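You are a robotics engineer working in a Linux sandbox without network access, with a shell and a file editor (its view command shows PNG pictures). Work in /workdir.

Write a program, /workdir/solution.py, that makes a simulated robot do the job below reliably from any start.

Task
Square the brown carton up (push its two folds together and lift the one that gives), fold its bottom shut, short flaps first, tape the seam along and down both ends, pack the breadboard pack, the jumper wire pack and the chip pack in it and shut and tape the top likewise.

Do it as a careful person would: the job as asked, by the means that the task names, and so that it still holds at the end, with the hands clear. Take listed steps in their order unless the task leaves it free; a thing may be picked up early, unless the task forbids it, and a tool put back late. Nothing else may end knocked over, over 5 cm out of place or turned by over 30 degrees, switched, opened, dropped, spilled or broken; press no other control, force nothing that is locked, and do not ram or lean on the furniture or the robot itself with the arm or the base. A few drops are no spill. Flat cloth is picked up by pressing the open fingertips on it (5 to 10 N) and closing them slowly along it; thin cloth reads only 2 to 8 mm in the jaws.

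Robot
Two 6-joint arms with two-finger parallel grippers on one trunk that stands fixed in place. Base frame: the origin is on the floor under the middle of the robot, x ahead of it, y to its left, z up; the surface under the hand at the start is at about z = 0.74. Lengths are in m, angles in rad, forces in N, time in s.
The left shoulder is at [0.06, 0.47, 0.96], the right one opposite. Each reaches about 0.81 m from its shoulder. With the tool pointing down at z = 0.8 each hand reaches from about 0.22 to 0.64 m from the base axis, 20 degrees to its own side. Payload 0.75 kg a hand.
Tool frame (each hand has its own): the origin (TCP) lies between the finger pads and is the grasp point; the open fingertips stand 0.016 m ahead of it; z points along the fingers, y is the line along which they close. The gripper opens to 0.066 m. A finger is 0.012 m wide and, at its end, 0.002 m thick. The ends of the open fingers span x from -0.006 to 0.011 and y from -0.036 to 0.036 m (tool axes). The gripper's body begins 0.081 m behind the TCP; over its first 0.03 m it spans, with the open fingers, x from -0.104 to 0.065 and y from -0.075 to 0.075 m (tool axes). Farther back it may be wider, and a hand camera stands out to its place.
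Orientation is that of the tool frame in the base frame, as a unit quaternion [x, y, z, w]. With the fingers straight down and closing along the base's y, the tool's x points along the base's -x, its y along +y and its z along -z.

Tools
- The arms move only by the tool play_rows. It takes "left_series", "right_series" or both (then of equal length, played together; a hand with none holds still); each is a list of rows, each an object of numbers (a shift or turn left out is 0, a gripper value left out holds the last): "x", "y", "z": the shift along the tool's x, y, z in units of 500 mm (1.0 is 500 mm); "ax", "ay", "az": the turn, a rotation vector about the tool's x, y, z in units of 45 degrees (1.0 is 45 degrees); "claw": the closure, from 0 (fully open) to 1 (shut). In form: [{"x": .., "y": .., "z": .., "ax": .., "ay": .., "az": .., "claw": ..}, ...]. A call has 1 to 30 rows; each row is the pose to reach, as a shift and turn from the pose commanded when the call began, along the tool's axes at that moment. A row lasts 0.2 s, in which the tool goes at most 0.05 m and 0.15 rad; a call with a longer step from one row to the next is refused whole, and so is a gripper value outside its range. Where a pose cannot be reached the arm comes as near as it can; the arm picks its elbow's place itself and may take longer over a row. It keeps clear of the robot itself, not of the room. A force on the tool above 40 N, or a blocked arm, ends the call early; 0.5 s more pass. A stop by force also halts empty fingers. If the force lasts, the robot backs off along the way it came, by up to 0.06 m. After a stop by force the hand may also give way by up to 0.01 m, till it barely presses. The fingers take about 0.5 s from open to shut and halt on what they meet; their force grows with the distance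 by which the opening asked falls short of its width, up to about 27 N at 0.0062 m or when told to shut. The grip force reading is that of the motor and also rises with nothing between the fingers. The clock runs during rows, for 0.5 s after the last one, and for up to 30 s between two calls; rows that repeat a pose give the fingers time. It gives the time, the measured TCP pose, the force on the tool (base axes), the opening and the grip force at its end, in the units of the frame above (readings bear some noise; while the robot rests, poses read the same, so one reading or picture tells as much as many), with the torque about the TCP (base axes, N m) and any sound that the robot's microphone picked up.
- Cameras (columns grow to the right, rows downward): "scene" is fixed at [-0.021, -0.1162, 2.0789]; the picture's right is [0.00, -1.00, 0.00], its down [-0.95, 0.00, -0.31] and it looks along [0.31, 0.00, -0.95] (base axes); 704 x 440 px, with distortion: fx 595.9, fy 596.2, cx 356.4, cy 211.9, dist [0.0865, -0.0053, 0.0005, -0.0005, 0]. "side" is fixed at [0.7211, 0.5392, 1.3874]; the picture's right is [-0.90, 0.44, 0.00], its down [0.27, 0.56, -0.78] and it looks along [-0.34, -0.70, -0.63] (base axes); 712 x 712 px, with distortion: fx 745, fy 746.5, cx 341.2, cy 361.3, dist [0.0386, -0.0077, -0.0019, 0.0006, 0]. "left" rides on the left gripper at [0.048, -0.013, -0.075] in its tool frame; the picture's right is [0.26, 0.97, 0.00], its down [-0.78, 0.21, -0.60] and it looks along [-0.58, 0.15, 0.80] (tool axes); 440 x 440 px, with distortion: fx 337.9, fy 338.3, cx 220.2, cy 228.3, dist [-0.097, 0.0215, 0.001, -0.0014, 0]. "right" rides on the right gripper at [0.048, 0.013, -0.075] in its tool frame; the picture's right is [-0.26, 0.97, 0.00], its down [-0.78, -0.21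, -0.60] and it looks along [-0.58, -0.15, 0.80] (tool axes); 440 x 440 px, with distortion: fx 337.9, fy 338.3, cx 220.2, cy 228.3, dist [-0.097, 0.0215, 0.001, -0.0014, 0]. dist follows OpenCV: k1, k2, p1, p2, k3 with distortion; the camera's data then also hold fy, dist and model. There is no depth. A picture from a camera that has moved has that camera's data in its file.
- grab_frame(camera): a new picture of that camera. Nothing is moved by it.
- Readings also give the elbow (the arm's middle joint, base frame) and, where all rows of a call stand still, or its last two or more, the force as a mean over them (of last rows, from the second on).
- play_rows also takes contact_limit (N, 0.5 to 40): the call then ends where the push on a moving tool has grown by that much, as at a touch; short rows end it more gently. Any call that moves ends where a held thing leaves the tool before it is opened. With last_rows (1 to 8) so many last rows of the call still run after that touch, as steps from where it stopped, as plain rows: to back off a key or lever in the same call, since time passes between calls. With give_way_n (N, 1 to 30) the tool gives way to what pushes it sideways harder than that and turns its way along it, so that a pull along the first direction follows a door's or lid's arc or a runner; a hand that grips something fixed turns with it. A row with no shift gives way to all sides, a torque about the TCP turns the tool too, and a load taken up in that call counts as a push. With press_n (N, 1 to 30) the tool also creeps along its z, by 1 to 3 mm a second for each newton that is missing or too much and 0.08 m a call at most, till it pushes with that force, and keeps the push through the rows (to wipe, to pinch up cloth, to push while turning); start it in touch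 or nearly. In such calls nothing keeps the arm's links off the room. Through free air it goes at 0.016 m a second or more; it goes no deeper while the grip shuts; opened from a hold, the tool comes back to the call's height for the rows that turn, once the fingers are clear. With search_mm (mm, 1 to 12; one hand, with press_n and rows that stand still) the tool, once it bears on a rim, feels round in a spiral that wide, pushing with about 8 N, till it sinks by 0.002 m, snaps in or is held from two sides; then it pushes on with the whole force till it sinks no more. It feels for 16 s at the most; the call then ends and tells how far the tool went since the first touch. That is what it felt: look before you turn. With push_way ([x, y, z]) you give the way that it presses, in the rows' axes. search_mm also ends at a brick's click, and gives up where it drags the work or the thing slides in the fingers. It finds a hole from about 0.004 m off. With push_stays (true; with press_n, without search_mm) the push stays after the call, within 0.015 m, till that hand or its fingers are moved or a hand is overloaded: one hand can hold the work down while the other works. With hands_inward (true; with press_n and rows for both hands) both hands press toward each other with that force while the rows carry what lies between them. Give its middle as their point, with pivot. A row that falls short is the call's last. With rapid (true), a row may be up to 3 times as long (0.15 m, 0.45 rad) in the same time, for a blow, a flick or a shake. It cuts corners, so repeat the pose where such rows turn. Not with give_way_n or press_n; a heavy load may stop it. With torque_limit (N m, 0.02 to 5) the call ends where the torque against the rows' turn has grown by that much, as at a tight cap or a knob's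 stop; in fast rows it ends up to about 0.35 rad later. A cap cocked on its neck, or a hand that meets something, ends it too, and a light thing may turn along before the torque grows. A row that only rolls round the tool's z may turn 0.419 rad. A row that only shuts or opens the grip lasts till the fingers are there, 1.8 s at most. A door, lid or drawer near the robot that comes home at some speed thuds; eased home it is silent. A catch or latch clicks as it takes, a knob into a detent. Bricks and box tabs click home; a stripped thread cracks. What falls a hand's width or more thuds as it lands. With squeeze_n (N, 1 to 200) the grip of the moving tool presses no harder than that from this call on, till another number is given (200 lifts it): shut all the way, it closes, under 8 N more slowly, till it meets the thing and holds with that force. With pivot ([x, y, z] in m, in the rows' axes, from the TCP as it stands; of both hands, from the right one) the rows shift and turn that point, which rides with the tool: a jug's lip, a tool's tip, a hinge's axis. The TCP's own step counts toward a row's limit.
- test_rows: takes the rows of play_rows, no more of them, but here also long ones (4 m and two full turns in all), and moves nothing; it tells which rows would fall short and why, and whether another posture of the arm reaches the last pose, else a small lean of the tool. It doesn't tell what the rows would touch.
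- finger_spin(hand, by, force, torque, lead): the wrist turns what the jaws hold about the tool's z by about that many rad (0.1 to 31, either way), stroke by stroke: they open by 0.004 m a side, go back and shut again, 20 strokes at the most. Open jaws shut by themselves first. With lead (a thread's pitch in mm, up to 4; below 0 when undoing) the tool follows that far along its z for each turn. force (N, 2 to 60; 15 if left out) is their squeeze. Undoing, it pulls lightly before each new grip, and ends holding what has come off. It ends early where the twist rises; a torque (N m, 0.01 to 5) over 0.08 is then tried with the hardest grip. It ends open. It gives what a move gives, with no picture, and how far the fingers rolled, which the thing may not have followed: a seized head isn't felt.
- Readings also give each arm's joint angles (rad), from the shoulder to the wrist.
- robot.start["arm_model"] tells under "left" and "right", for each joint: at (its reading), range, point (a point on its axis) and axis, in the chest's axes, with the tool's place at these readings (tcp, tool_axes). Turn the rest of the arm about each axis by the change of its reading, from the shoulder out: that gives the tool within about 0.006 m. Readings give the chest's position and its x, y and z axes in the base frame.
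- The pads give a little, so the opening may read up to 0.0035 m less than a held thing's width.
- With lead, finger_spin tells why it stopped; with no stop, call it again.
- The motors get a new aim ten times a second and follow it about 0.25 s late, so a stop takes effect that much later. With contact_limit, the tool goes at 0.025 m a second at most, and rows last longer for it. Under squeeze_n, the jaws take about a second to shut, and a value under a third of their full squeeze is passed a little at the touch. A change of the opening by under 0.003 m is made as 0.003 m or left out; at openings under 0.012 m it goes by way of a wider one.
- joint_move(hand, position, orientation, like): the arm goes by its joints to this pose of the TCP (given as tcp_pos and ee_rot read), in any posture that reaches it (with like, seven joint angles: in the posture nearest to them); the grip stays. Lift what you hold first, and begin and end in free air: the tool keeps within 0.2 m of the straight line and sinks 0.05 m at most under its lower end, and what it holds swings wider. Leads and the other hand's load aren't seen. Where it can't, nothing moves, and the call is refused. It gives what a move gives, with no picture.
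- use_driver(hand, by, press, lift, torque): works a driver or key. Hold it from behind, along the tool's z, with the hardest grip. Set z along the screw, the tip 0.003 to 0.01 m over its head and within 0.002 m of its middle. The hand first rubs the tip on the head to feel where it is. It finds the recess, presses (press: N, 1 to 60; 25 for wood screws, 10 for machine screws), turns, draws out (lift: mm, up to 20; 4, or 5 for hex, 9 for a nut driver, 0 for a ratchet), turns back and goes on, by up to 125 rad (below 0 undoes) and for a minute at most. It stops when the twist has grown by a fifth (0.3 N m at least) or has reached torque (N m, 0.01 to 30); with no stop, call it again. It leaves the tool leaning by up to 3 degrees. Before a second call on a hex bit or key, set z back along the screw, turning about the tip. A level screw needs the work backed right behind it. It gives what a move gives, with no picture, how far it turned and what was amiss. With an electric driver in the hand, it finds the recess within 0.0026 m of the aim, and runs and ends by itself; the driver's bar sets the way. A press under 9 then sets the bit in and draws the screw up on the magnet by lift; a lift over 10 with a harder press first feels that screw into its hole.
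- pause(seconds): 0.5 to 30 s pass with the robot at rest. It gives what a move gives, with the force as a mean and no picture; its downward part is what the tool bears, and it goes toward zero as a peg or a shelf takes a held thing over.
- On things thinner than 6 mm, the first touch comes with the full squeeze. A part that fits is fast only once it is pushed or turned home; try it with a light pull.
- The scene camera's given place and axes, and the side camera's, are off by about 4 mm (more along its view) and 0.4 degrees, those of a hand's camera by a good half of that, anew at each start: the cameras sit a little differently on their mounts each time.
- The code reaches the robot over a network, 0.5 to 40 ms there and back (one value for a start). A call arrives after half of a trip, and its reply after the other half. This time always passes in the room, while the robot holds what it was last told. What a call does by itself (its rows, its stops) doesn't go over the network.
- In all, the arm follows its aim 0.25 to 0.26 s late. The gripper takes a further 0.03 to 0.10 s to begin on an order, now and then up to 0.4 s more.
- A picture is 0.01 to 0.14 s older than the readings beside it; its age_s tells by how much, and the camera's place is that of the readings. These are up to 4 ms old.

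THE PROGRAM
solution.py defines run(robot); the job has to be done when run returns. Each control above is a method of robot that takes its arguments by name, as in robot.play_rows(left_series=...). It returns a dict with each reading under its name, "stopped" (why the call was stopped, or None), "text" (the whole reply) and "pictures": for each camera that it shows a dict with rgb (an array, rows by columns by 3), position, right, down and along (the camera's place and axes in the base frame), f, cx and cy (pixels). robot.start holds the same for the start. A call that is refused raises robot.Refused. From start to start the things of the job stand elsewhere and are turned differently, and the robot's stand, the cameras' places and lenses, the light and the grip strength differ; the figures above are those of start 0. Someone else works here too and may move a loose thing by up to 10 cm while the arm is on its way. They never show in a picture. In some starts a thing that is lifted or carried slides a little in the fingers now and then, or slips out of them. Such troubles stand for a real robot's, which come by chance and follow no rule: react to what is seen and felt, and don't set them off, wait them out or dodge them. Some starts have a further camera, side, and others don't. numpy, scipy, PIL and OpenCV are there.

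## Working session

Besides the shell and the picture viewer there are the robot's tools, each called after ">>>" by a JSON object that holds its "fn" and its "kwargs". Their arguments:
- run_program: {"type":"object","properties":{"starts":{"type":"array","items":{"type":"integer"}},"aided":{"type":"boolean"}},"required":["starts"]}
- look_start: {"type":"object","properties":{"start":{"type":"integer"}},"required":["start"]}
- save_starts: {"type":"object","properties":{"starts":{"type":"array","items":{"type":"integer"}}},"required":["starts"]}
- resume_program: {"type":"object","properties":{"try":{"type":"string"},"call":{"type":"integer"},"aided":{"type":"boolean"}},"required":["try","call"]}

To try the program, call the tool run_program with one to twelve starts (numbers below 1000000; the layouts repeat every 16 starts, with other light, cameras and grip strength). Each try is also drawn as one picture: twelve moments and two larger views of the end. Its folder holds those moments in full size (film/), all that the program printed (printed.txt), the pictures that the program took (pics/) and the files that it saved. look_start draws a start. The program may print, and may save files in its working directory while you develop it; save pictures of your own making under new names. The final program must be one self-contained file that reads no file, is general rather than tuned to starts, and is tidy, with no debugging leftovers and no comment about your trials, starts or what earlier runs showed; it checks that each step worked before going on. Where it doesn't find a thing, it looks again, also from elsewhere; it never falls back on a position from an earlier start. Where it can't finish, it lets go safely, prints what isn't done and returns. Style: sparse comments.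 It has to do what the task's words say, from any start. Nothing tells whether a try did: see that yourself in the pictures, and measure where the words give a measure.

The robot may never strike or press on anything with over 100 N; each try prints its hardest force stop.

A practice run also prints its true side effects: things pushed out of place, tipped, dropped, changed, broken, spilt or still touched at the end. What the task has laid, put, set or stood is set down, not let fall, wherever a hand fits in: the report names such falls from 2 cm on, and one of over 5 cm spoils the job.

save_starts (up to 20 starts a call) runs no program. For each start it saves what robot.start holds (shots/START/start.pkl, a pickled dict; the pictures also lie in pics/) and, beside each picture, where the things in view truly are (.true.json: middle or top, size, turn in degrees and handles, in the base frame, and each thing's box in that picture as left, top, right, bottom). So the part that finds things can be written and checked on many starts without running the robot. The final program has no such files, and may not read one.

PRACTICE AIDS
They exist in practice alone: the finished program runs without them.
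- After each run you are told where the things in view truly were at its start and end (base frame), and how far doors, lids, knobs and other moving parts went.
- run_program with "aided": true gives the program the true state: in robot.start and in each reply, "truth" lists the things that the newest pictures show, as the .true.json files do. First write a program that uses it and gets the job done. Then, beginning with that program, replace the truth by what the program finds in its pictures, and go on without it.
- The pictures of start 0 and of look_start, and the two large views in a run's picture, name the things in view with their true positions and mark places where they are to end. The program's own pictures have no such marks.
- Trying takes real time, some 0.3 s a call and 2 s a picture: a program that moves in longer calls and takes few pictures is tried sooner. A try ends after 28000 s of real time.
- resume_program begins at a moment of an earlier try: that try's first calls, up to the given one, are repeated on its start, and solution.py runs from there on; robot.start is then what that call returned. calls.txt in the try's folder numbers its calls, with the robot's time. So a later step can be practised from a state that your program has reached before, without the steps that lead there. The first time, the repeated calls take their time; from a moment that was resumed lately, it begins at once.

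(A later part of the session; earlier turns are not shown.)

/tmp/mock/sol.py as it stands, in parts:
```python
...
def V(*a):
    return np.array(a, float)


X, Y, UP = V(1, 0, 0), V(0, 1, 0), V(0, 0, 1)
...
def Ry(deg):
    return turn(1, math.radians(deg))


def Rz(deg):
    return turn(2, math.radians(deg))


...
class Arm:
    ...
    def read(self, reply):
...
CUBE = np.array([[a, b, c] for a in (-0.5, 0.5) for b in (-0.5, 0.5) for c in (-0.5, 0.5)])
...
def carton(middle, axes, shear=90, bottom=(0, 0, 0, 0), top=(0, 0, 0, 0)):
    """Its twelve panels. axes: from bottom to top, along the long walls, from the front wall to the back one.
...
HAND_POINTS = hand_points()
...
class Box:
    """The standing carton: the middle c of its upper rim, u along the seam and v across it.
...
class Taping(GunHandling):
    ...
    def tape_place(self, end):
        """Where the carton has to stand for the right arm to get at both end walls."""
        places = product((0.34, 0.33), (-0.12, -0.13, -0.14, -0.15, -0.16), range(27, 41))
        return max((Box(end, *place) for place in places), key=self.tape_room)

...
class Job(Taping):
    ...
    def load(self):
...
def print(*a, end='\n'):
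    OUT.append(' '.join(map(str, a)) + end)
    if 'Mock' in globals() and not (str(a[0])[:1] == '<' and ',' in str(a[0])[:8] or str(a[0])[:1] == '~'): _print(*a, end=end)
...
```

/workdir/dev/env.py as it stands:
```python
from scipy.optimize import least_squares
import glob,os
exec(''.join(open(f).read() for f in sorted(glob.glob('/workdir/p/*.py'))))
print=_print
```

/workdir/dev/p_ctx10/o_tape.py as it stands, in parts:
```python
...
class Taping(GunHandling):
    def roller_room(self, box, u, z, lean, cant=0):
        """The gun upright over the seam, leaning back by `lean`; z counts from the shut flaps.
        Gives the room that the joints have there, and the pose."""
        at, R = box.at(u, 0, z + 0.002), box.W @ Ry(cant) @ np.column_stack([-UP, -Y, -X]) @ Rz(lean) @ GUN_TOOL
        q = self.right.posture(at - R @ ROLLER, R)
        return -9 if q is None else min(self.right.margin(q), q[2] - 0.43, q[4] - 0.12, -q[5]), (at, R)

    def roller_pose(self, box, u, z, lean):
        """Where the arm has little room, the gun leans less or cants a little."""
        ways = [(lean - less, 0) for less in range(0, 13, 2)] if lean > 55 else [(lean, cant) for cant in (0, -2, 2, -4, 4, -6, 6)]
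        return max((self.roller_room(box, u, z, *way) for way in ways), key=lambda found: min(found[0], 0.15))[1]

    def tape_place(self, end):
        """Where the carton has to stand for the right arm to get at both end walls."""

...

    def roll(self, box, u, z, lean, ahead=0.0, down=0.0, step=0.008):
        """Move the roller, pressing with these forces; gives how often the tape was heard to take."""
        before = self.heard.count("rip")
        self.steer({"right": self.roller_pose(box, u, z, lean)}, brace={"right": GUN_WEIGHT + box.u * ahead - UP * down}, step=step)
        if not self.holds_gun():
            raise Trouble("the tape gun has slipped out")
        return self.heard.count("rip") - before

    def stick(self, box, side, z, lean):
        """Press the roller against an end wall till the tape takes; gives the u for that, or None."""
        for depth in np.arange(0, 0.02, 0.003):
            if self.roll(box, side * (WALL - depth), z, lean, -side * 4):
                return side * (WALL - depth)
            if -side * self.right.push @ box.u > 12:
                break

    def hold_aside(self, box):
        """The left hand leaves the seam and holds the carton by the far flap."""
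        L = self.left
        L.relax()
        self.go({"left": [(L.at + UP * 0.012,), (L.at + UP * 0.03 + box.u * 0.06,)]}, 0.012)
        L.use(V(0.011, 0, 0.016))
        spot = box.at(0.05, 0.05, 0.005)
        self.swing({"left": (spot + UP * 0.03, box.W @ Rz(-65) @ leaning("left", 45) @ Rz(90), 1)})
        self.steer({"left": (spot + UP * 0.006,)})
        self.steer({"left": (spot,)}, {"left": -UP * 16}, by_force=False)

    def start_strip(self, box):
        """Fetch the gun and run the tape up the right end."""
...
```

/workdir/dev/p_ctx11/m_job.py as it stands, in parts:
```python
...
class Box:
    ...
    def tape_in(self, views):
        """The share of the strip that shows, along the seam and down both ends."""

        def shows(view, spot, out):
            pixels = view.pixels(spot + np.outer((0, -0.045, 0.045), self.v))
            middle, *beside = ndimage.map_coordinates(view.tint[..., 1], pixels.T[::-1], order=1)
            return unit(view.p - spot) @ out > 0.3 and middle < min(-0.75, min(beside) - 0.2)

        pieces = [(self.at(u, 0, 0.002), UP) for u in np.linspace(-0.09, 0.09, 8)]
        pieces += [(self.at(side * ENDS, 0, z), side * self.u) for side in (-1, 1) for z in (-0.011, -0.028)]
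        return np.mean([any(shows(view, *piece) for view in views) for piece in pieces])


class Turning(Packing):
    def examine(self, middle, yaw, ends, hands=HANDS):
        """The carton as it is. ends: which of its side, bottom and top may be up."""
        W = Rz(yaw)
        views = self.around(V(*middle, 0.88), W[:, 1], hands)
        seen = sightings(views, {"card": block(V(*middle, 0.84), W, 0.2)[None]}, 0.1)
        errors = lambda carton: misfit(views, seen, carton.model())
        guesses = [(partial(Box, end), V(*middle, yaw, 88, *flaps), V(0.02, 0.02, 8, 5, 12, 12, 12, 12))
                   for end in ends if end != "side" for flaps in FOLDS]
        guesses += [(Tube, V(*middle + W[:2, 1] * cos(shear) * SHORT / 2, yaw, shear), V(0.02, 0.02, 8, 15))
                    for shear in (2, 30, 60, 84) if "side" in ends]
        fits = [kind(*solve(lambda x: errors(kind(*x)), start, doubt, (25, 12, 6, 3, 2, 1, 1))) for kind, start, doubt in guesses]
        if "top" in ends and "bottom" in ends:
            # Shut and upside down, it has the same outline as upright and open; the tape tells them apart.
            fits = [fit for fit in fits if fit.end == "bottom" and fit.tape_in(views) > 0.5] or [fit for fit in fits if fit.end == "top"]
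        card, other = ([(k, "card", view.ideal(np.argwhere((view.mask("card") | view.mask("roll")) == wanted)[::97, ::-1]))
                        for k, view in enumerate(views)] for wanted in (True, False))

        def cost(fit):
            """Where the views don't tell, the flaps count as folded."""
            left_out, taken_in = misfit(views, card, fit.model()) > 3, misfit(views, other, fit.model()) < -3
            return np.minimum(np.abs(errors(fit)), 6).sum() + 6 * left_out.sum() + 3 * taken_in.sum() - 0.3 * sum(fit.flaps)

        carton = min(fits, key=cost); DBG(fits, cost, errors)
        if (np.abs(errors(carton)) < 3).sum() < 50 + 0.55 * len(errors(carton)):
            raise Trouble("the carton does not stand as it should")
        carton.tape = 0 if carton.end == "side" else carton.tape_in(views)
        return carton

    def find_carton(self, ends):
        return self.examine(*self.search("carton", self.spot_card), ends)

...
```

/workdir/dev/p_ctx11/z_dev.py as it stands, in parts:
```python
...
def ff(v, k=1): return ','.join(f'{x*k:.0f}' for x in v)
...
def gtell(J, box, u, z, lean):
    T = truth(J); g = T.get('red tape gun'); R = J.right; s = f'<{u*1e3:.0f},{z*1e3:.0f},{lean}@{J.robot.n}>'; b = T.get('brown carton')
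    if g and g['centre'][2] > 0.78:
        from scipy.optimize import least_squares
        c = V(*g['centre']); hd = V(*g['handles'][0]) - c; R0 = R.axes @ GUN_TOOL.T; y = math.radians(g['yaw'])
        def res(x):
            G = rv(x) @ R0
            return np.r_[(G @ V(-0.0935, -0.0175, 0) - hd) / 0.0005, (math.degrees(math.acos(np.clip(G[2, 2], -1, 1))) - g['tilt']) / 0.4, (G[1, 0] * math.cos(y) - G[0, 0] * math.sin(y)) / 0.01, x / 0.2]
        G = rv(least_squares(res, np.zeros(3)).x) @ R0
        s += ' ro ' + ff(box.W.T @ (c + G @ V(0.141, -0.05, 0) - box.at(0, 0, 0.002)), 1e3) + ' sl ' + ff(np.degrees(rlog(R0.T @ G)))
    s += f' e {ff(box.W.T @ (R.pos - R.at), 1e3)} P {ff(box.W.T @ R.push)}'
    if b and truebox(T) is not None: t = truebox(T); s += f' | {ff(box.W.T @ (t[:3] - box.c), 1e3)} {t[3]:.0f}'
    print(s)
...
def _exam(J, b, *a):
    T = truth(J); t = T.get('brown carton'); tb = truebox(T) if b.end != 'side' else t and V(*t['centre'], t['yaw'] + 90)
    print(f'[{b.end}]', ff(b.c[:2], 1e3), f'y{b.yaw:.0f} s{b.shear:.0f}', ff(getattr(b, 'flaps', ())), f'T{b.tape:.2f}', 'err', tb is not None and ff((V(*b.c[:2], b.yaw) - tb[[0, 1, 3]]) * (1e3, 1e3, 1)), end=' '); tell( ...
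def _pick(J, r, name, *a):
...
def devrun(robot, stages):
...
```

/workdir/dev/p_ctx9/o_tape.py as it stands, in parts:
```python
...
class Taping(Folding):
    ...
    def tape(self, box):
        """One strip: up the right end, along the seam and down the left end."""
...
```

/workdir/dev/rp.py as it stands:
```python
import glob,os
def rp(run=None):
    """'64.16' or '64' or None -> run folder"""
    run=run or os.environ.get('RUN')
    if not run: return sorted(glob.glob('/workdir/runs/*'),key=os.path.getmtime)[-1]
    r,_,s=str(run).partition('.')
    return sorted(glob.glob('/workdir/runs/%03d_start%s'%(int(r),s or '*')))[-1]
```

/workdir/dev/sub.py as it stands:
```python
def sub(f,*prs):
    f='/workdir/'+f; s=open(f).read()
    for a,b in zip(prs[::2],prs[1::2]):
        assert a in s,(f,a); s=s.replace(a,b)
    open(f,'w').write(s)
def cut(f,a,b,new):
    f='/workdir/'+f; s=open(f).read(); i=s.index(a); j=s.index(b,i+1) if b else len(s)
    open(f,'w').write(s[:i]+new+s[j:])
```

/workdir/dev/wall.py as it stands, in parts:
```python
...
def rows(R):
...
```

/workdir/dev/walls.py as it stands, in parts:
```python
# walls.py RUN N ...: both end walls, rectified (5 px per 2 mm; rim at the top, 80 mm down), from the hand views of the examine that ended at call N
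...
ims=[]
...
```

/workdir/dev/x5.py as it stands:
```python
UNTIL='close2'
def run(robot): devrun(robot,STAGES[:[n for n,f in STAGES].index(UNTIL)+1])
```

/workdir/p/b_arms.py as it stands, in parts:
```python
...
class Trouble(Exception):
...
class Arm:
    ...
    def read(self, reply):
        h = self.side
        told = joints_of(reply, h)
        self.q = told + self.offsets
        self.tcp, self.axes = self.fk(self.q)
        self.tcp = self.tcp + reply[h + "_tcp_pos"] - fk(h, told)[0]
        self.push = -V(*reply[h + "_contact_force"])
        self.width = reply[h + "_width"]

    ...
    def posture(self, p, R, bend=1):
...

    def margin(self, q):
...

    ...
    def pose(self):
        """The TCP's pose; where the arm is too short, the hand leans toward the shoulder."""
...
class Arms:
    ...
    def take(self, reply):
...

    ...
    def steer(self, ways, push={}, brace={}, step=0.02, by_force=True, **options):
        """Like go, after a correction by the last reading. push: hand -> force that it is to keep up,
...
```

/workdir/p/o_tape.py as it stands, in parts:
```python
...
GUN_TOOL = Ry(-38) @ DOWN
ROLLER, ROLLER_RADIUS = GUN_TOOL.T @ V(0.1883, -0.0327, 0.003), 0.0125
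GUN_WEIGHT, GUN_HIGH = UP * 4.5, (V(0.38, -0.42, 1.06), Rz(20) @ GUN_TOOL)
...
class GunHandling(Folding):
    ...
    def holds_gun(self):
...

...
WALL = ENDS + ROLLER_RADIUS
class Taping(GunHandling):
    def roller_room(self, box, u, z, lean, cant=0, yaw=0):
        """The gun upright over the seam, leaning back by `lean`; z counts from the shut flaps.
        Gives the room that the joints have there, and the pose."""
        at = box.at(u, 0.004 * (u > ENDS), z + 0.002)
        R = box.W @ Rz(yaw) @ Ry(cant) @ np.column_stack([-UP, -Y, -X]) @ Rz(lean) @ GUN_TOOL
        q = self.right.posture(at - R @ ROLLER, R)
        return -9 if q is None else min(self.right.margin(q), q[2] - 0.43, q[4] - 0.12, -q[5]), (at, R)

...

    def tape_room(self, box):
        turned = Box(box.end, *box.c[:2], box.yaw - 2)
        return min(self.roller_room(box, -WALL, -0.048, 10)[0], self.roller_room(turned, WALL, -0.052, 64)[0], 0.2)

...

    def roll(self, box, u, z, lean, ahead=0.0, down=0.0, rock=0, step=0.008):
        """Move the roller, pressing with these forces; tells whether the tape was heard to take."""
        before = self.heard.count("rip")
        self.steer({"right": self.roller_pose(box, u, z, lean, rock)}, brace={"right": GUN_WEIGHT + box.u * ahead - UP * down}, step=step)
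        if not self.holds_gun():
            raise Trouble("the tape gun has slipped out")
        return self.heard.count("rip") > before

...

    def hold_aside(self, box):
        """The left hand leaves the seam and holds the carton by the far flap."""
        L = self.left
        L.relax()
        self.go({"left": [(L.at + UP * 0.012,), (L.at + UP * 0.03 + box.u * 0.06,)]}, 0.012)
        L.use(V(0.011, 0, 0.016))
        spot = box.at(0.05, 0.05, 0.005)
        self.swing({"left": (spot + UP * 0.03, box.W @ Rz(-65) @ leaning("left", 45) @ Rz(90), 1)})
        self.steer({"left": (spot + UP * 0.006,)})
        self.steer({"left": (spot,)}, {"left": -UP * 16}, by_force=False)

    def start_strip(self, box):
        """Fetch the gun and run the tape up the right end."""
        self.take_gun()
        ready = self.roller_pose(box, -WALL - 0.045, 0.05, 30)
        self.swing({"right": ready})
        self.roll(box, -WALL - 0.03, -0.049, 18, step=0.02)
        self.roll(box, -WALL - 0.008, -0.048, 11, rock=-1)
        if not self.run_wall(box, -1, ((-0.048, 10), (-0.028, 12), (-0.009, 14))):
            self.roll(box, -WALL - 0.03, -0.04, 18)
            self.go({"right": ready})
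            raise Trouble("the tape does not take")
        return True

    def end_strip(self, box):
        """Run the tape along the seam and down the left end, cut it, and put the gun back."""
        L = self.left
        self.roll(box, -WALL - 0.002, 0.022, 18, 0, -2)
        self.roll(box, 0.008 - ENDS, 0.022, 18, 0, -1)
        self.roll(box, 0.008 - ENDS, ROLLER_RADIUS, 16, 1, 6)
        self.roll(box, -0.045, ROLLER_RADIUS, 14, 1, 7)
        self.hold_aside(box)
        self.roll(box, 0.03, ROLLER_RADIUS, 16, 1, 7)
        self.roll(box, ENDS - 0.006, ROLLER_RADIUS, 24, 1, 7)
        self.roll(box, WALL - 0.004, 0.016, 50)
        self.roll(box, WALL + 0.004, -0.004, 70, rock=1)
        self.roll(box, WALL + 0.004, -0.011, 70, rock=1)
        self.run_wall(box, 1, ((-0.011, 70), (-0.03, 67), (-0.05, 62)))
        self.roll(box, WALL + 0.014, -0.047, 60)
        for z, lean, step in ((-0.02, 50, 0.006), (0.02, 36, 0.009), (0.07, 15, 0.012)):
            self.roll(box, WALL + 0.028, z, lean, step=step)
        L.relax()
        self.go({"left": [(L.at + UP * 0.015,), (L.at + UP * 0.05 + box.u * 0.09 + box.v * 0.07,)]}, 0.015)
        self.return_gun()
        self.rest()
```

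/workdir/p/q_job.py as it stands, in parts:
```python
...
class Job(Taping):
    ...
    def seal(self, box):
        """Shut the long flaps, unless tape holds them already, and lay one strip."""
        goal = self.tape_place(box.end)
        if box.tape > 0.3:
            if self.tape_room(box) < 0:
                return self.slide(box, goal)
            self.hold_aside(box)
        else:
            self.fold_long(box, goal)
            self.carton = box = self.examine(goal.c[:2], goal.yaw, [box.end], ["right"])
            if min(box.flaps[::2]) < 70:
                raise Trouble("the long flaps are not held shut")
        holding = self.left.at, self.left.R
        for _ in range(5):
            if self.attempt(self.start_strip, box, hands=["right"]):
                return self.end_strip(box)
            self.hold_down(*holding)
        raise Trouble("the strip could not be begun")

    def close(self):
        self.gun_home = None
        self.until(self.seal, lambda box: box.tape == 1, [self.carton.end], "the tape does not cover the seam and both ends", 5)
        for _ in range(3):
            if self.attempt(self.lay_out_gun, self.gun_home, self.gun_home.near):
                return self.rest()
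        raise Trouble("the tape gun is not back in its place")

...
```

View /workdir/v/m.png

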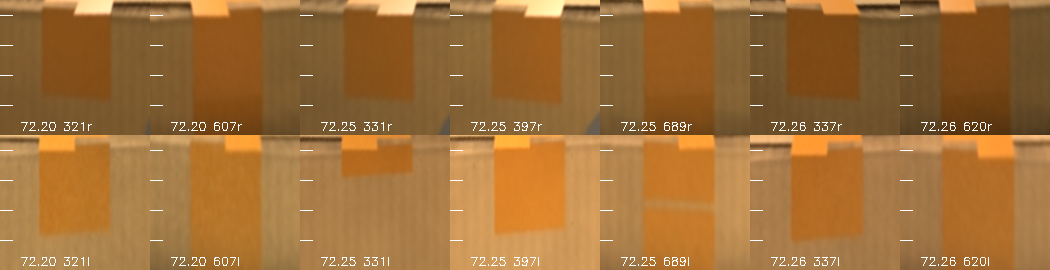

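```bash
cd /workdir && cat > /tmp/t2.py <<'EOF'
__name__='x'
exec(open('/workdir/dev/wall.py').read())
side=int(sys.argv[1])
for a in sys.argv[2:]:
  for R in sorted(glob.glob(f'/workdir/runs/{a}*')):
    try: rs=list(rows(R))
    except Exception as e: continue
    L=pickle.load(open(R+'/log.pkl','rb')); E={e[3]:e for e in L if e[0]=='move'}
    sl={int(m[1]):int(m[2]) for m in __import__('re').finditer(r'@(\d+)> ro \S+ sl \S+,(\S+) e',open(R+'/dev.txt').read())}
    last=-9; line=''; k=0
    for n,end,u,v,z,yaw,yaw0,cant,sh,rip,P in rs:
        if u*side<0: continue
        r=E[n][2]
        if n>last+2:
            if line and k<2: builtins.print(line[:360]); k+=1
            line=f'{R[-11:]} {n}{end} G{r["right_grip_force"]:.0f}:'
        last=n; line+=f" [{z*1e3:.0f} u{abs(u)*1e3:.0f} s{sl.get(n)} w{r['right_width']*1e4-200:.0f} P{abs(P[1]):.0f}{'*'*rip}]"
    if line: builtins.print(line[:360])
EOF
python3 /tmp/t2.py 1 072 064 069 071 | grep -v "^$"; echo; python3 /tmp/t2.py -1 072_start2[0145] 075
```

```text
072_start20 297b G33: [-6 u119 s0 w18 P5] [-13 u118 s0 w18 P5] [-15 u116 s-2 w22 P5*] [-39 u118 s-4 w24 P6] [-61 u118 s-4 w24 P9*]
072_start20 584t G33: [-10 u116 s1 w19 P1*] [-21 u116 s0 w19 P13] [-30 u116 s1 w18 P8] [-54 u118 s1 w19 P13**]
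072_start21 1839b G23: [-7 u118 s0 w17 P6] [-14 u118 s-1 w17 P4] [-17 u117 s-2 w20 P3] [-21 u117 s-4 w24 P2] [-32 u117 s-6 w31 P10] [-38 u117 s-7 w34 P11] [-38 u116 s-7 w34 P12] [-36 u116 s-8 w38 P13*] [-54 u116 s-8 w38 P10] [-78 u118 s-9 w38 P9]
072_start23 354b G24: [-5 u120 s0 w18 P4] [-21 u118 s0 w18 P8] [-15 u118 s-2 w22 P1] [-12 u117 s-3 w22 P3] [-19 u118 s-3 w22 P2] [-24 u117 s-4 w26 P0] [-37 u117 s-7 w34 P11*] [-51 u117 s-7 w34 P11] [-72 u117 s-7 w34 P9]
072_start25 307b G27: [-4 u118 s0 w18 P6] [-12 u120 s-1 w18 P6] [-16 u116 s-2 w22 P0*] [-34 u116 s-3 w22 P3] [-65 u117 s-3 w22 P10]
072_start25 371b G27: [-5 u116 s0 w18 P6] [-16 u117 s-1 w18 P3] [-13 u115 s-3 w24 P3] [-21 u116 s-5 w26 P1] [-33 u116 s-6 w31 P11*] [-41 u116 s-6 w30 P3] [-72 u116 s-7 w31 P9*]
072_start25 664t G27: [-7 u119 s0 w17 P6] [-18 u117 s0 w17 P8] [-14 u117 s-2 w19 P2] [-22 u117 s-3 w22 P12*] [-37 u116 s-3 w22 P3] [-56 u116 s-3 w22 P4]
072_start26 305b G32: [-8 u117 s0 w17 P5] [-22 u118 s-1 w17 P9] [-26 u118 s-4 w22 P7*] [-39 u116 s-4 w25 P2*] [-70 u117 s-6 w27 P13]
072_start26 597t G32: [-4 u117 s1 w17 P6] [-12 u118 s0 w17 P1] [-12 u118 s1 w17 P1*] [-29 u117 s0 w17 P6] [-59 u118 s-3 w20 P5**]
064_start17 330b G34: [-6 u118 s0 w18 P5] [-13 u120 s0 w18 P6] [-18 u117 s-1 w20 P5*] [-37 u116 s-2 w20 P6] [-63 u116 s-1 w20 P11]
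064_start18 287b G33: [-5 u118 s0 w20 P6] [-15 u116 s0 w20 P7] [-10 u117 s0 w20 P3] [-16 u117 s-2 w20 P4*] [-43 u117 s-3 w20 P11*] [-61 u117 s-3 w20 P11]
064_start18 357b G33: [-8 u117 s0 w16 P1] [-15 u117 s0 w16 P6] [-18 u116 s-2 w20 P6*] [-43 u116 s-3 w20 P1] [-67 u116 s-3 w20 P13*]
064_start18 728t G33: [-5 u116 s0 w20 P5] [-18 u116 s0 w20 P7] [-14 u116 s-1 w20 P1] [-20 u117 s-2 w20 P12*] [-34 u117 s-3 w20 P6] [-60 u116 s-2 w20 P11**]
064_start19 290b G33: [-2 u116 s-1 w17 P6] [-9 u116 s-1 w17 P5] [-15 u116 s-2 w20 P6*] [-41 u115 s-2 w20 P6*] [-59 u116 s-3 w20 P12]
064_start19 358b G33: [-11 u116 s-1 w17 P0] [-27 u117 s-4 w22 P12*] [-35 u115 s-4 w22 P0] [-57 u116 s-4 w22 P1*]
064_start19 807t G33: [-8 u116 s0 w17 P3] [-15 u115 s-1 w17 P1*] [-43 u116 s-3 w20 P12*] [-57 u115 s-3 w20 P9*]

072_start20 282b G33: [-46 u117 s1 w19 P4*] [-45 u116 s2 w22 P5] [-30 u115 s2 w22 P5*] [-10 u116 s3 w22 P5*]
072_start20 568t G32: [-48 u114 s0 w19 P4*] [-48 u115 s2 w22 P5] [-32 u115 s3 w22 P4*] [-12 u115 s3 w22 P4*]
072_start21 282b G22: [-51 u122 s-1 w17 P2] [-52 u116 s1 w20 P3] [-50 u116 s2 w20 P3] [-52 u116 s1 w20 P4] [-51 u116 s2 w20 P4] [-50 u116 s3 w24 P6] [-48 u116 s4 w27 P5] [-49 u116 s4 w27 P5]
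072_start21 324b G23: [-50 u121 s-1 w17 P1] [-49 u116 s1 w20 P4] [-47 u115 s1 w20 P3] [-50 u117 s2 w20 P5] [-53 u114 s3 w24 P5] [-52 u116 s4 w27 P5] [-51 u116 s4 w27 P6] [-52 u116 s5 w27 P6]
072_start21 1819b G23: [-47 u118 s0 w17 P1] [-47 u117 s1 w20 P4] [-47 u116 s2 w20 P4] [-49 u116 s3 w24 P4] [-48 u116 s4 w24 P5] [-48 u115 s4 w27 P5*] [-50 u115 s6 w34 P7] [-34 u115 s6 w34 P5] [-11 u116 s7 w34 P5*]
072_start24 390b G22: [-51 u116 s1 w19 P4] [-50 u117 s2 w20 P3] [-49 u116 s2 w20 P5] [-48 u117 s3 w23 P5] [-47 u116 s3 w23 P4] [-47 u115 s3 w26 P4] [-49 u116 s5 w28 P5]
072_start24 434b G22: [-50 u116 s1 w20 P3] [-47 u117 s1 w20 P3] [-46 u117 s1 w20 P4] [-48 u119 s3 w22 P4] [-49 u118 s3 w22 P5] [-49 u116 s4 w26 P5] [-49 u118 s5 w28 P7]
072_start24 539b G22: [-50 u114 s0 w19 P4*] [-48 u116 s4 w26 P5] [-31 u114 s4 w27 P4] [-12 u114 s3 w27 P5]
072_start25 292b G27: [-46 u117 s1 w19 P4*] [-46 u116 s3 w24 P6] [-31 u116 s3 w23 P5*] [-10 u115 s3 w23 P4*]
072_start25 356b G27: [-48 u116 s1 w20 P3*] [-44 u116 s2 w22 P5] [-30 u115 s2 w22 P5*] [-9 u115 s2 w22 P4]
072_start25 645t G27: [-45 u122 s0 w17 P2] [-47 u115 s1 w18 P4] [-49 u117 s2 w19 P4] [-49 u116 s2 w19 P5] [-49 u115 s2 w21 P5*] [-48 u115 s4 w25 P5] [-30 u116 s5 w26 P5*] [-11 u114 s4 w26 P5*]
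075_start21 283b G23: [-49 u117 s0 w20 P4] [-51 u117 s2 w24 P4] [-49 u117 s3 w24 P3] [-51 u118 s3 w24 P2] [-50 u118 s3 w24 P4] [-50 u117 s4 w27 P3] [-50 u118 s4 w27 P5] [-50 u117 s5 w31 P4]
```

```bash
cd /workdir
python3 - <<'EOF'
exec(open('dev/sub.py').read())
cut('p/o_tape.py','    def roller_room','    def tape_room','''    def roller_room(self, box, u, z, lean, cant=0):
        """The gun upright over the seam, leaning back by `lean`; z counts from the shut flaps.
        Gives the room that the joints have there, and the pose."""
        at = box.at(u, 0.004 * (u > 0.08), z + 0.002)
        R = box.W @ Ry(cant) @ np.column_stack([-UP, -Y, -X]) @ Rz(lean) @ GUN_TOOL
        q = self.right.posture(at - R @ ROLLER, R)
        return -9 - lean if q is None else min(self.right.margin(q), q[2] - 0.43, q[4] - 0.12, -q[5]), (at, R)

    def roller_pose(self, box, u, z, lean):
        """Where the arm has little room, the gun leans less or cants a little."""
        ways = [(lean - less, 0) for less in range(0, 13, 2)] if lean > 55 else [(lean, cant) for cant in (0, -2, 2, -4, 4, -6, 6)]
        return max((self.roller_room(box, u, z, *way) for way in ways), key=lambda found: min(found[0], 0.15))[1]

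''')
cut('p/o_tape.py','    def roll(','    def hold_aside','''    def roll(self, box, u, z, lean, ahead=0.0, down=0.0, step=0.008):
        """Move the roller, pressing with these forces; tells whether the tape was heard to take."""
        before = self.heard.count("rip")
        self.steer({"right": self.roller_pose(box, u, z, lean)}, brace={"right": GUN_WEIGHT + box.u * ahead - UP * down}, step=step)
        if not self.holds_gun():
            raise Trouble("the tape gun has slipped out")
        return self.heard.count("rip") > before

    def run_wall(self, box, side, stops):
        """Roll along an end wall by these stops, each (z, lean), going deeper wherever the tape isn't heard to take.
        The gun pries the jaws, the more the weaker they are, and on the left wall its roller sinks as it does."""
        R = self.right
        free, least, depth = R.width, 0.003 + 0.0008 * max(33 - R.grip, 0), 0.0
        for k, (z, lean) in enumerate(stops):
            taken = False
            for _ in range(2 if k and side > 0 else 8):
                sunk = np.clip(11 * (R.width - free), 0, 0.025) * (side > 0)
                taken |= self.roll(box, side * (WALL - depth), z + sunk, lean, -side * 4.5)
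                if depth > 0.02 or taken and k:
                    break
                depth += 0.003
                if taken and depth > least:
                    break
            if side < 0 and not (taken or k):
                return False
        return True

''')
sub('p/o_tape.py','''        self.roll(box, -WALL - 0.008, -0.048, 11, rock=-1)
        if not self.run_wall(box, -1, ((-0.048, 10), (-0.028, 12), (-0.009, 14))):''','''        self.roll(box, -WALL - 0.008, -0.047, 7)
        if not self.run_wall(box, -1, ((-0.047, 6), (-0.028, 9), (-0.009, 12))):''',
'''70, rock=1)
        self.roll(box, WALL + 0.004, -0.011, 70, rock=1)
        self.run_wall(box, 1, ((-0.011, 70), (-0.03, 67), (-0.05, 62)))''','''70)
        self.roll(box, WALL + 0.004, -0.01, 70)
        self.run_wall(box, 1, ((-0.01, 70), (-0.029, 67), (-0.048, 63)))''')
sub('p/b_arms.py','self.width = reply[h + "_width"]','self.width, self.grip = reply[h + "_width"], reply[h + "_grip_force"]')
sub('p/m_job.py','''        """The share of the strip that shows, along the seam and down both ends."""''','''        """Which pieces of the strip show: eight along the seam, then three down each end."""''',
'for z in (-0.011, -0.028)]','for z in (-0.011, -0.028, -0.046)]',
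'return np.mean([any(shows','return np.array([any(shows',
'fit.tape_in(views) > 0.5]','fit.tape_in(views).mean() > 0.5]',
'''        carton.tape = 0 if carton.end == "side" else carton.tape_in(views)
''','''        if carton.end != "side":
            carton.tape = carton.tape_in(views)
''')
sub('p/q_job.py','if box.tape > 0.3:','if box.tape[:8].sum() > 1:','lambda box: box.tape == 1','lambda box: box.tape.all()')
sub('p/z_dev.py',"f'T{b.tape:.2f}'","'T' + ''.join('.#'[int(t)] for t in getattr(b, 'tape', ()))")
sub('p/z_dev.py',"s += f' e {ff(box.W.T @ (R.pos - R.at), 1e3)} P {ff(box.W.T @ R.push)}'","s += f' e {ff(box.W.T @ (R.pos - R.at), 1e3)} P {ff(box.W.T @ R.push)} w{R.width*1e4-200:.0f}'")
EOF
grep -n "tape" dev/hooks.py p/e_packs.py | cut -c1-250
cat > dev/x8.py <<'EOF'
def strip(J):
    b=J.carton; J.start_strip(b); J.end_strip(b); J.find_carton([b.end])
def run(robot): devrun(robot,[('strip',strip)])
EOF
```

```text
dev/hooks.py:15:def taped(J,b): M.taped=getattr(M,'taped',[])+[b.end]
dev/hooks.py:16:Box.tape_in=lambda b,views: 1.0*(b.end in getattr(M,'taped',[]) and b.end==M.b.end)
dev/hooks.py:22:hook2('carry',carried); hook2('clasp',clasped); hook2('unclasp',unc); hook('stand'); hook('slide',None,lambda J,b,g:setattr(M,'goal',Box(g.end,*g.c[:2],g.yaw,90,*M.b.flaps))); hook('flip'); hook('load'); hook('start_strip'); hook('end
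```

```bash
cd /workdir && sed -i "s/Box.tape_in=lambda b,views: 1.0\*(\(.*\))$/Box.tape_in=lambda b,views: np.full(14,\1)/" dev/hooks.py && sed -n 16p dev/hooks.py && timeout 500 python3 dev/mock.py dev/x5.py 6 fast | tail -3; ./mk dev/x8.py 72.21 265 strip
```

```text
Box.tape_in=lambda b,views: np.full(14,b.end in getattr(M,'taped',[]) and b.end==M.b.end)
6 t=757 calls 470 pics 95 Not 340,-120 34 Not 330,-160 29 
resume 072_start21 265
```

>>> {"fn": "resume_program", "kwargs": {"try": "072_start21", "call": 265, "aided": true}}

```text
start 21: the program ran to its end; ended at 485 s after 68 calls; force stops 0; side effects: none; picture: runs/077_start21/film.png
truly, at the start (base frame, m): brown carton middle [0.49, -0.099, 0.742], turned -86.0 degrees; breadboard pack middle [0.521, 0.138, 0.75], turned -119.0 degrees; brown carton inside top [0.445, -0.103, 0.813], turned -86.0 degrees; jumper wire pack middle [0.341, 0.159, 0.753], turned 166.0 degrees; chip pack middle [0.329, 0.044, 0.752], turned -71.0 degrees; brown carton back bottom flap middle [0.414, -0.245, 0.751], turned to 0.0 degrees (shut 90.0, open 0.0); brown carton back wall middle [0.5, -0.239, 0.751], turned to 178.0 degrees (shut 90.0, open 0.0); brown carton front bottom flap middle [0.404, -0.106, 0.742], turned to 0.0 degrees (shut 90.0, open 0.0); brown carton left bottom flap middle [0.405, -0.076, 0.748], turned to 0.0 degrees (shut 90.0, open 0.0); brown carton back top flap middle [0.586, -0.232, 0.751], turned to 0.0 degrees (shut 90.0, open 0.0); brown carton left wall middle [0.487, -0.069, 0.748], turned to 2.0 degrees (shut 90.0, open 0.0); red tape gun middle [0.494, -0.435, 0.769], turned 28.0 degrees; brown carton front top flap middle [0.576, -0.093, 0.742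], turned to 0.0 degrees (shut 90.0, open 0.0); brown carton left top flap middle [0.57, -0.063, 0.748], turned to 0.0 degrees (shut 90.0, open 0.0)
truly, at the end (base frame, m): brown carton middle [0.281, -0.15, 0.861], turned -56.0 degrees; brown carton inside top [0.341, -0.11, 0.906], turned -56.0 degrees; chip pack middle [0.373, 0.391, 0.812], turned 1.0 degrees; brown carton right bottom flap middle [0.38, -0.167, 0.908], turned to 90.0 degrees (shut 90.0, open 0.0); brown carton right wall middle [0.399, -0.197, 0.861], turned to 87.4 degrees (shut 90.0, open 0.0); brown carton front bottom flap middle [0.311, -0.13, 0.912], turned to 90.3 degrees (shut 90.0, open 0.0); brown carton left wall middle [0.286, -0.028, 0.861], turned to 87.4 degrees (shut 90.0, open 0.0); brown carton left bottom flap middle [0.304, -0.058, 0.908], turned to 90.0 degrees (shut 90.0, open 0.0); brown carton back bottom flap middle [0.374, -0.095, 0.912], turned to 90.3 degrees (shut 90.0, open 0.0); brown carton right top flap middle [0.399, -0.197, 0.779], turned to -0.0 degrees (shut 90.0, open 0.0); red tape gun middle [0.506, -0.435, 0.769], turned 28.0 degrees; brown carton left top flap middle [0.286, -0.028, 0.779], turned to 0.0 degrees (shut 90.0, open 0.0); brown carton front top flap middle [0.281, -0.15, 0.775], turned to -0.6 degrees (shut 90.0, open 0.0); brown carton back wall middle [0.404, -0.075, 0.861], turned to 92.6 degrees (shut 90.0, open 0.0); red meter lead middle [0.57, 0.408, 0.806]; black meter lead middle [0.576, 0.406, 0.806]
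truly, parts that move: brown carton back bottom flap turns from 90 (shut) to 0 (open) degrees: 0 at the start, 0 to 90.4 on the way, 90.3 at the end; brown carton back wall turns from 90 (shut) to 0 (open) degrees: 178 at the start, 92.5 to 178 on the way, 92.6 at the end; brown carton front bottom flap turns from 90 (shut) to 0 (open) degrees: 0 at the start, 0 to 90.4 on the way, 90.3 at the end; brown carton left bottom flap turns from 90 (shut) to 0 (open) degrees: 0 at the start, 0 to 90 on the way, 90 at the end; brown carton back top flap turns from 90 (shut) to 0 (open) degrees: 0 at the start, 0 to 4.4 on the way, 1.5 at the end; brown carton left wall turns from 90 (shut) to 0 (open) degrees: 2 at the start, 2 to 87.5 on the way, 87.4 at the end; brown carton front top flap turns from 90 (shut) to 0 (open) degrees: 0 at the start, -2.9 to 0 on the way, -0.6 at the end; brown carton left top flap turns from 90 (shut) to 0 (open) degrees: 0 at the start, 0 to 0 on the way, 0 at the end
```

```bash
cd /workdir; cat $(ls -d runs/* | tail -1)/dev.txt | cut -c1-200
```

```text
== strip 265
<gun@268> ('521,-409', 'y29 s1') true 494,-435,769 y28 t0 err 1,-1
<-146,-49,18@282> ro 14,-150,-39 sl 1,2,-0 e 5,-4,11 P 0,-1,2 w17 | 0,-1,-1 34
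<-124,-47,7@283> ro 8,-123,-47 sl -2,2,-1 e 1,1,0 P -4,1,5 w17 | 0,-1,-1 34
<-116,-47,6@284> ro 10,-117,-48 sl 1,3,2 e -0,6,0 P -3,5,3 w20 | 0,-1,-1 34
<-113,-47,6@285> ro 10,-119,-49 sl 1,3,3 e -1,5,-0 P 3,2,5 w20 | 0,-1,-1 34
<-110,-47,6@286> ro 8,-118,-49 sl -3,2,3 e 1,2,0 P 3,3,7 w20 | 0,-1,-1 34
<-107,-47,6@287> ro 9,-119,-48 sl 0,2,3 e 0,-0,1 P 3,4,6 w20 | 0,-1,-1 34
<-104,-47,6@288> ro 8,-118,-47 sl -2,2,4 e 1,-1,2 P 1,4,4 w24 | 0,-1,-1 34
~<-101,-47,6@289> ro 11,-116,-50 sl 2,3,4 e -0,-0,-1 P -0,5,1 w27 | 0,-1,-1 34
~<-98,-28,9@290> ro 11,-117,-33 sl 0,3,6 e -2,1,-3 P -1,5,6 w31 | 0,-1,-1 34
~<-98,-9,12@291> ro 13,-119,-10 sl 3,3,6 e -1,1,-1 P -1,4,6 w31 | 0,-1,-1 34
<-118,22,18@292> ro 15,-131,26 sl 1,3,1 e 2,-8,6 P 2,0,5 w20 | 0,-1,-1 34
<-96,22,18@293> ro 14,-100,19 sl 1,4,1 e -1,-0,0 P 2,1,5 w20 | 0,-1,-1 34
~<-96,12,16@294> ro 12,-96,13 sl 0,2,1 e 2,5,3 P -2,-1,-7 w20 | 1,-2,-1 34
~<-45,12,14@295> ro 7,-60,12 sl -1,1,1 e 2,-10,2 P 1,3,-7 w20 | 1,-2,-1 34
~~<30,12,16@300> ro 3,20,11 sl -1,0,2 e 2,-4,1 P 2,3,-8 w20 | -1,2,-1 34
~~<98,12,24@301> ro 5,83,12 sl 1,0,4 e -1,-0,-2 P 2,4,-4 w24 | -1,2,-1 34
<112,16,50@302> ro 4,114,6 sl 0,1,-1 e -5,2,-5 P 2,5,6 w17 | -2,1,-1 34
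<120,-4,70@303> ro 8,117,-8 sl 1,1,-0 e -0,-1,-1 P 4,7,4 w17 | -2,1,-1 34
<120,-10,70@304> ro 9,117,-11 sl 0,1,-0 e 0,-1,3 P 1,2,3 w17 | -2,1,-1 34
<116,-10,70@305> ro 6,117,-22 sl 1,0,-4 e -0,-4,2 P 3,3,4 w27 | -2,1,-1 34
<113,1,70@306> ro 5,118,-26 sl 2,-1,-6 e 1,-5,-7 P -4,-10,6 w31 | -2,1,-1 34
<110,5,70@307> ro 4,116,-16 sl 3,-1,-6 e 0,-2,-1 P -2,-5,6 w31 | -2,1,-1 34
<107,5,70@308> ro 4,117,-14 sl 2,-1,-7 e 2,-0,2 P 0,-1,4 w34 | -2,1,-1 34
<104,9,70@309> ro 3,116,-13 sl 3,-2,-8 e 1,1,3 P -1,-3,4 w34 | -2,1,-1 34
~<101,9,70@310> ro -3,117,-27 sl 4,-2,-10 e -2,1,-5 P -5,-12,5 w41 | -2,1,-1 34
<98,-4,67@311> ro -3,116,-34 sl 4,-3,-10 e -2,1,1 P -4,-11,5 w45 | -2,1,-1 34
~<95,-4,67@312> ro -1,117,-40 sl 4,-3,-11 e -0,2,-2 P -1,-7,5 w48 | -2,1,-1 34
<95,-23,63@313> ro -3,118,-56 sl 4,-3,-13 e -1,-2,1 P -3,-11,4 w52 | -2,1,-1 34
<130,-47,60@314> ro 0,157,-74 sl 4,-3,-12 e 1,1,4 P 2,6,5 w52 | -2,1,-1 34
<144,-20,50@315> ro -4,177,-56 sl 5,-3,-12 e -2,2,-8 P -3,-7,4 w52 | -2,1,-1 34
<144,20,36@316> ro 3,171,2 sl 3,-1,-8 e 0,2,-3 P -3,-7,3 w38 | -2,1,-1 34
snap<144,70,15@317> ro 15,157,65 sl 1,2,-3 e 2,4,2 P -3,-4,2 w20 | -2,1,-1 34
    70,90,90,90:1406 43,80,37,82:1616 3,70,13,76:1997 4,-7,13,70:2268 n678 0.96
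[bottom] 343,-113 y33 s94 70,90,90,90 T############## err 1,-0,-1 <@333> bbf=90 fbf=90 lbf=90 lw=87 rbf=90 | 281,-150,861 y-56 t90 
```

```bash
cd /workdir && cat > /tmp/t1.py <<'EOF'
exec(open('/workdir/dev/pv.py').read())
import builtins; print=builtins.print
for run in ('72.21','72.26'):
    L,J=load(run)
    for end in ('bottom','top'):
        g=J.tape_place(end); print(run,end,g.c[:2],g.yaw); g=Box(end,g.c[0]+0.002,g.c[1]+0.003,g.yaw-2)
        for z,lean in ((-.01,70),(-.029,67),(-.048,63)):
            print('  z',z,end=': ')
            for al,more in ((0,0),(4,4),(8,0),(8,8),(8,12)):
                rm,(at,R)=J.roller_room(g,WALL-0.003-al*0.0015,z+al*0.00275,lean+more); q=J.right.posture(at-R@ROLLER,R)
                p=at-R@ROLLER; P=np.vstack([p+HAND_POINTS@R.T,p+(V(0.012,0,-0.19)+CUBE*(0.1,0.07,0.06))@R.T]); cl=np.maximum(P[:,0]-0.19,P[:,2]-0.835).min()
                print(f'{al},{more}: {rm:.2f} cl{cl*1e3:.0f}',np.round(q[[2,5]],2) if q is not None else '',end=' | ')
            print()
EOF
python3 /tmp/t1.py
```

```text
72.21 bottom [ 0.34 -0.12] 36
  z -0.01: 0,0: -0.05 cl102 [ 0.38 -2.87] | 4,4: -0.10 cl98 [ 0.33 -2.95] | 8,0: 0.13 cl124 [ 0.56 -2.82] | 8,8: -0.12 cl94 [ 0.31 -3.  ] | 8,12: -91.00 cl79  | 
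  z -0.029: 0,0: 0.13 cl94 [ 0.56 -2.73] | 4,4: 0.08 cl90 [ 0.51 -2.8 ] | 8,0: 0.24 cl116 [ 0.67 -2.72] | 8,8: 0.05 cl86 [ 0.48 -2.86] | 8,12: -0.09 cl71 [ 0.34 -2.96] | 
  z -0.048: 0,0: 0.23 cl90 [ 0.71 -2.61] | 4,4: 0.19 cl86 [ 0.66 -2.67] | 8,0: 0.31 cl112 [ 0.8 -2.6] | 8,8: 0.16 cl82 [ 0.62 -2.74] | 8,12: 0.07 cl67 [ 0.52 -2.81] | 
72.21 top [ 0.33 -0.16] 30
  z -0.01: 0,0: 0.09 cl32 [ 0.64 -2.61] | 4,4: 0.05 cl28 [ 0.6  -2.68] | 8,0: 0.19 cl54 [ 0.78 -2.58] | 8,8: 0.02 cl24 [ 0.58 -2.74] | 8,12: -0.07 cl9 [ 0.45 -2.83] | 
  z -0.029: 0,0: 0.13 cl25 [ 0.74 -2.51] | 4,4: 0.09 cl21 [ 0.69 -2.58] | 8,0: 0.22 cl47 [ 0.85 -2.49] | 8,8: 0.06 cl17 [ 0.66 -2.64] | 8,12: -0.04 cl2 [ 0.54 -2.73] | 
  z -0.048: 0,0: 0.18 cl20 [ 0.85 -2.4 ] | 4,4: 0.14 cl17 [ 0.8  -2.47] | 8,0: 0.27 cl42 [ 0.95 -2.39] | 8,8: 0.11 cl13 [ 0.76 -2.53] | 8,12: 0.02 cl-2 [ 0.65 -2.62] | 
72.26 bottom [ 0.34 -0.13] 34
  z -0.01: 0,0: -0.04 cl102 [ 0.39 -2.87] | 4,4: -0.09 cl98 [ 0.34 -2.94] | 8,0: 0.13 cl124 [ 0.56 -2.82] | 8,8: -0.10 cl94 [ 0.33 -2.99] | 8,12: -91.00 cl79  | 
  z -0.029: 0,0: 0.13 cl94 [ 0.56 -2.73] | 4,4: 0.09 cl90 [ 0.52 -2.8 ] | 8,0: 0.25 cl116 [ 0.68 -2.72] | 8,8: 0.06 cl86 [ 0.49 -2.86] | 8,12: -0.07 cl71 [ 0.36 -2.95] | 
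  z -0.048: 0,0: 0.23 cl90 [ 0.71 -2.6 ] | 4,4: 0.19 cl86 [ 0.67 -2.67] | 8,0: 0.31 cl112 [ 0.8 -2.6] | 8,8: 0.16 cl82 [ 0.63 -2.73] | 8,12: 0.08 cl67 [ 0.53 -2.81] | 
72.26 top [ 0.33 -0.16] 30
  z -0.01: 0,0: 0.10 cl32 [ 0.66 -2.6 ] | 4,4: 0.06 cl28 [ 0.63 -2.67] | 8,0: 0.20 cl54 [ 0.79 -2.58] | 8,8: 0.04 cl24 [ 0.61 -2.73] | 8,12: -0.06 cl9 [ 0.49 -2.81] | 
  z -0.029: 0,0: 0.13 cl25 [ 0.76 -2.51] | 4,4: 0.10 cl21 [ 0.71 -2.57] | 8,0: 0.23 cl47 [ 0.87 -2.49] | 8,8: 0.07 cl17 [ 0.68 -2.64] | 8,12: -0.02 cl2 [ 0.57 -2.72] | 
  z -0.048: 0,0: 0.19 cl20 [ 0.87 -2.4 ] | 4,4: 0.15 cl17 [ 0.82 -2.46] | 8,0: 0.28 cl42 [ 0.96 -2.39] | 8,8: 0.12 cl13 [ 0.78 -2.53] | 8,12: 0.03 cl-2 [ 0.67 -2.61] | 
```

```bash
cd /workdir && python3 - <<'EOF'
exec(open('dev/sub.py').read())
sub('p/o_tape.py','self.roll(box, WALL + 0.014, -0.047, 60)','self.roll(box, WALL + 0.014, -0.038, 60)')
EOF
timeout 500 python3 dev/mock.py dev/x5.py 11,14 fast | tail -3; ./mk dev/x5.py
```

```text
11 t=731 calls 462 pics 94 Not 340,-120 34 Not 330,-160 29 end_strip:llean=-3@515
14 t=743 calls 462 pics 94 Not 340,-150 28 Not 330,-160 27 
```

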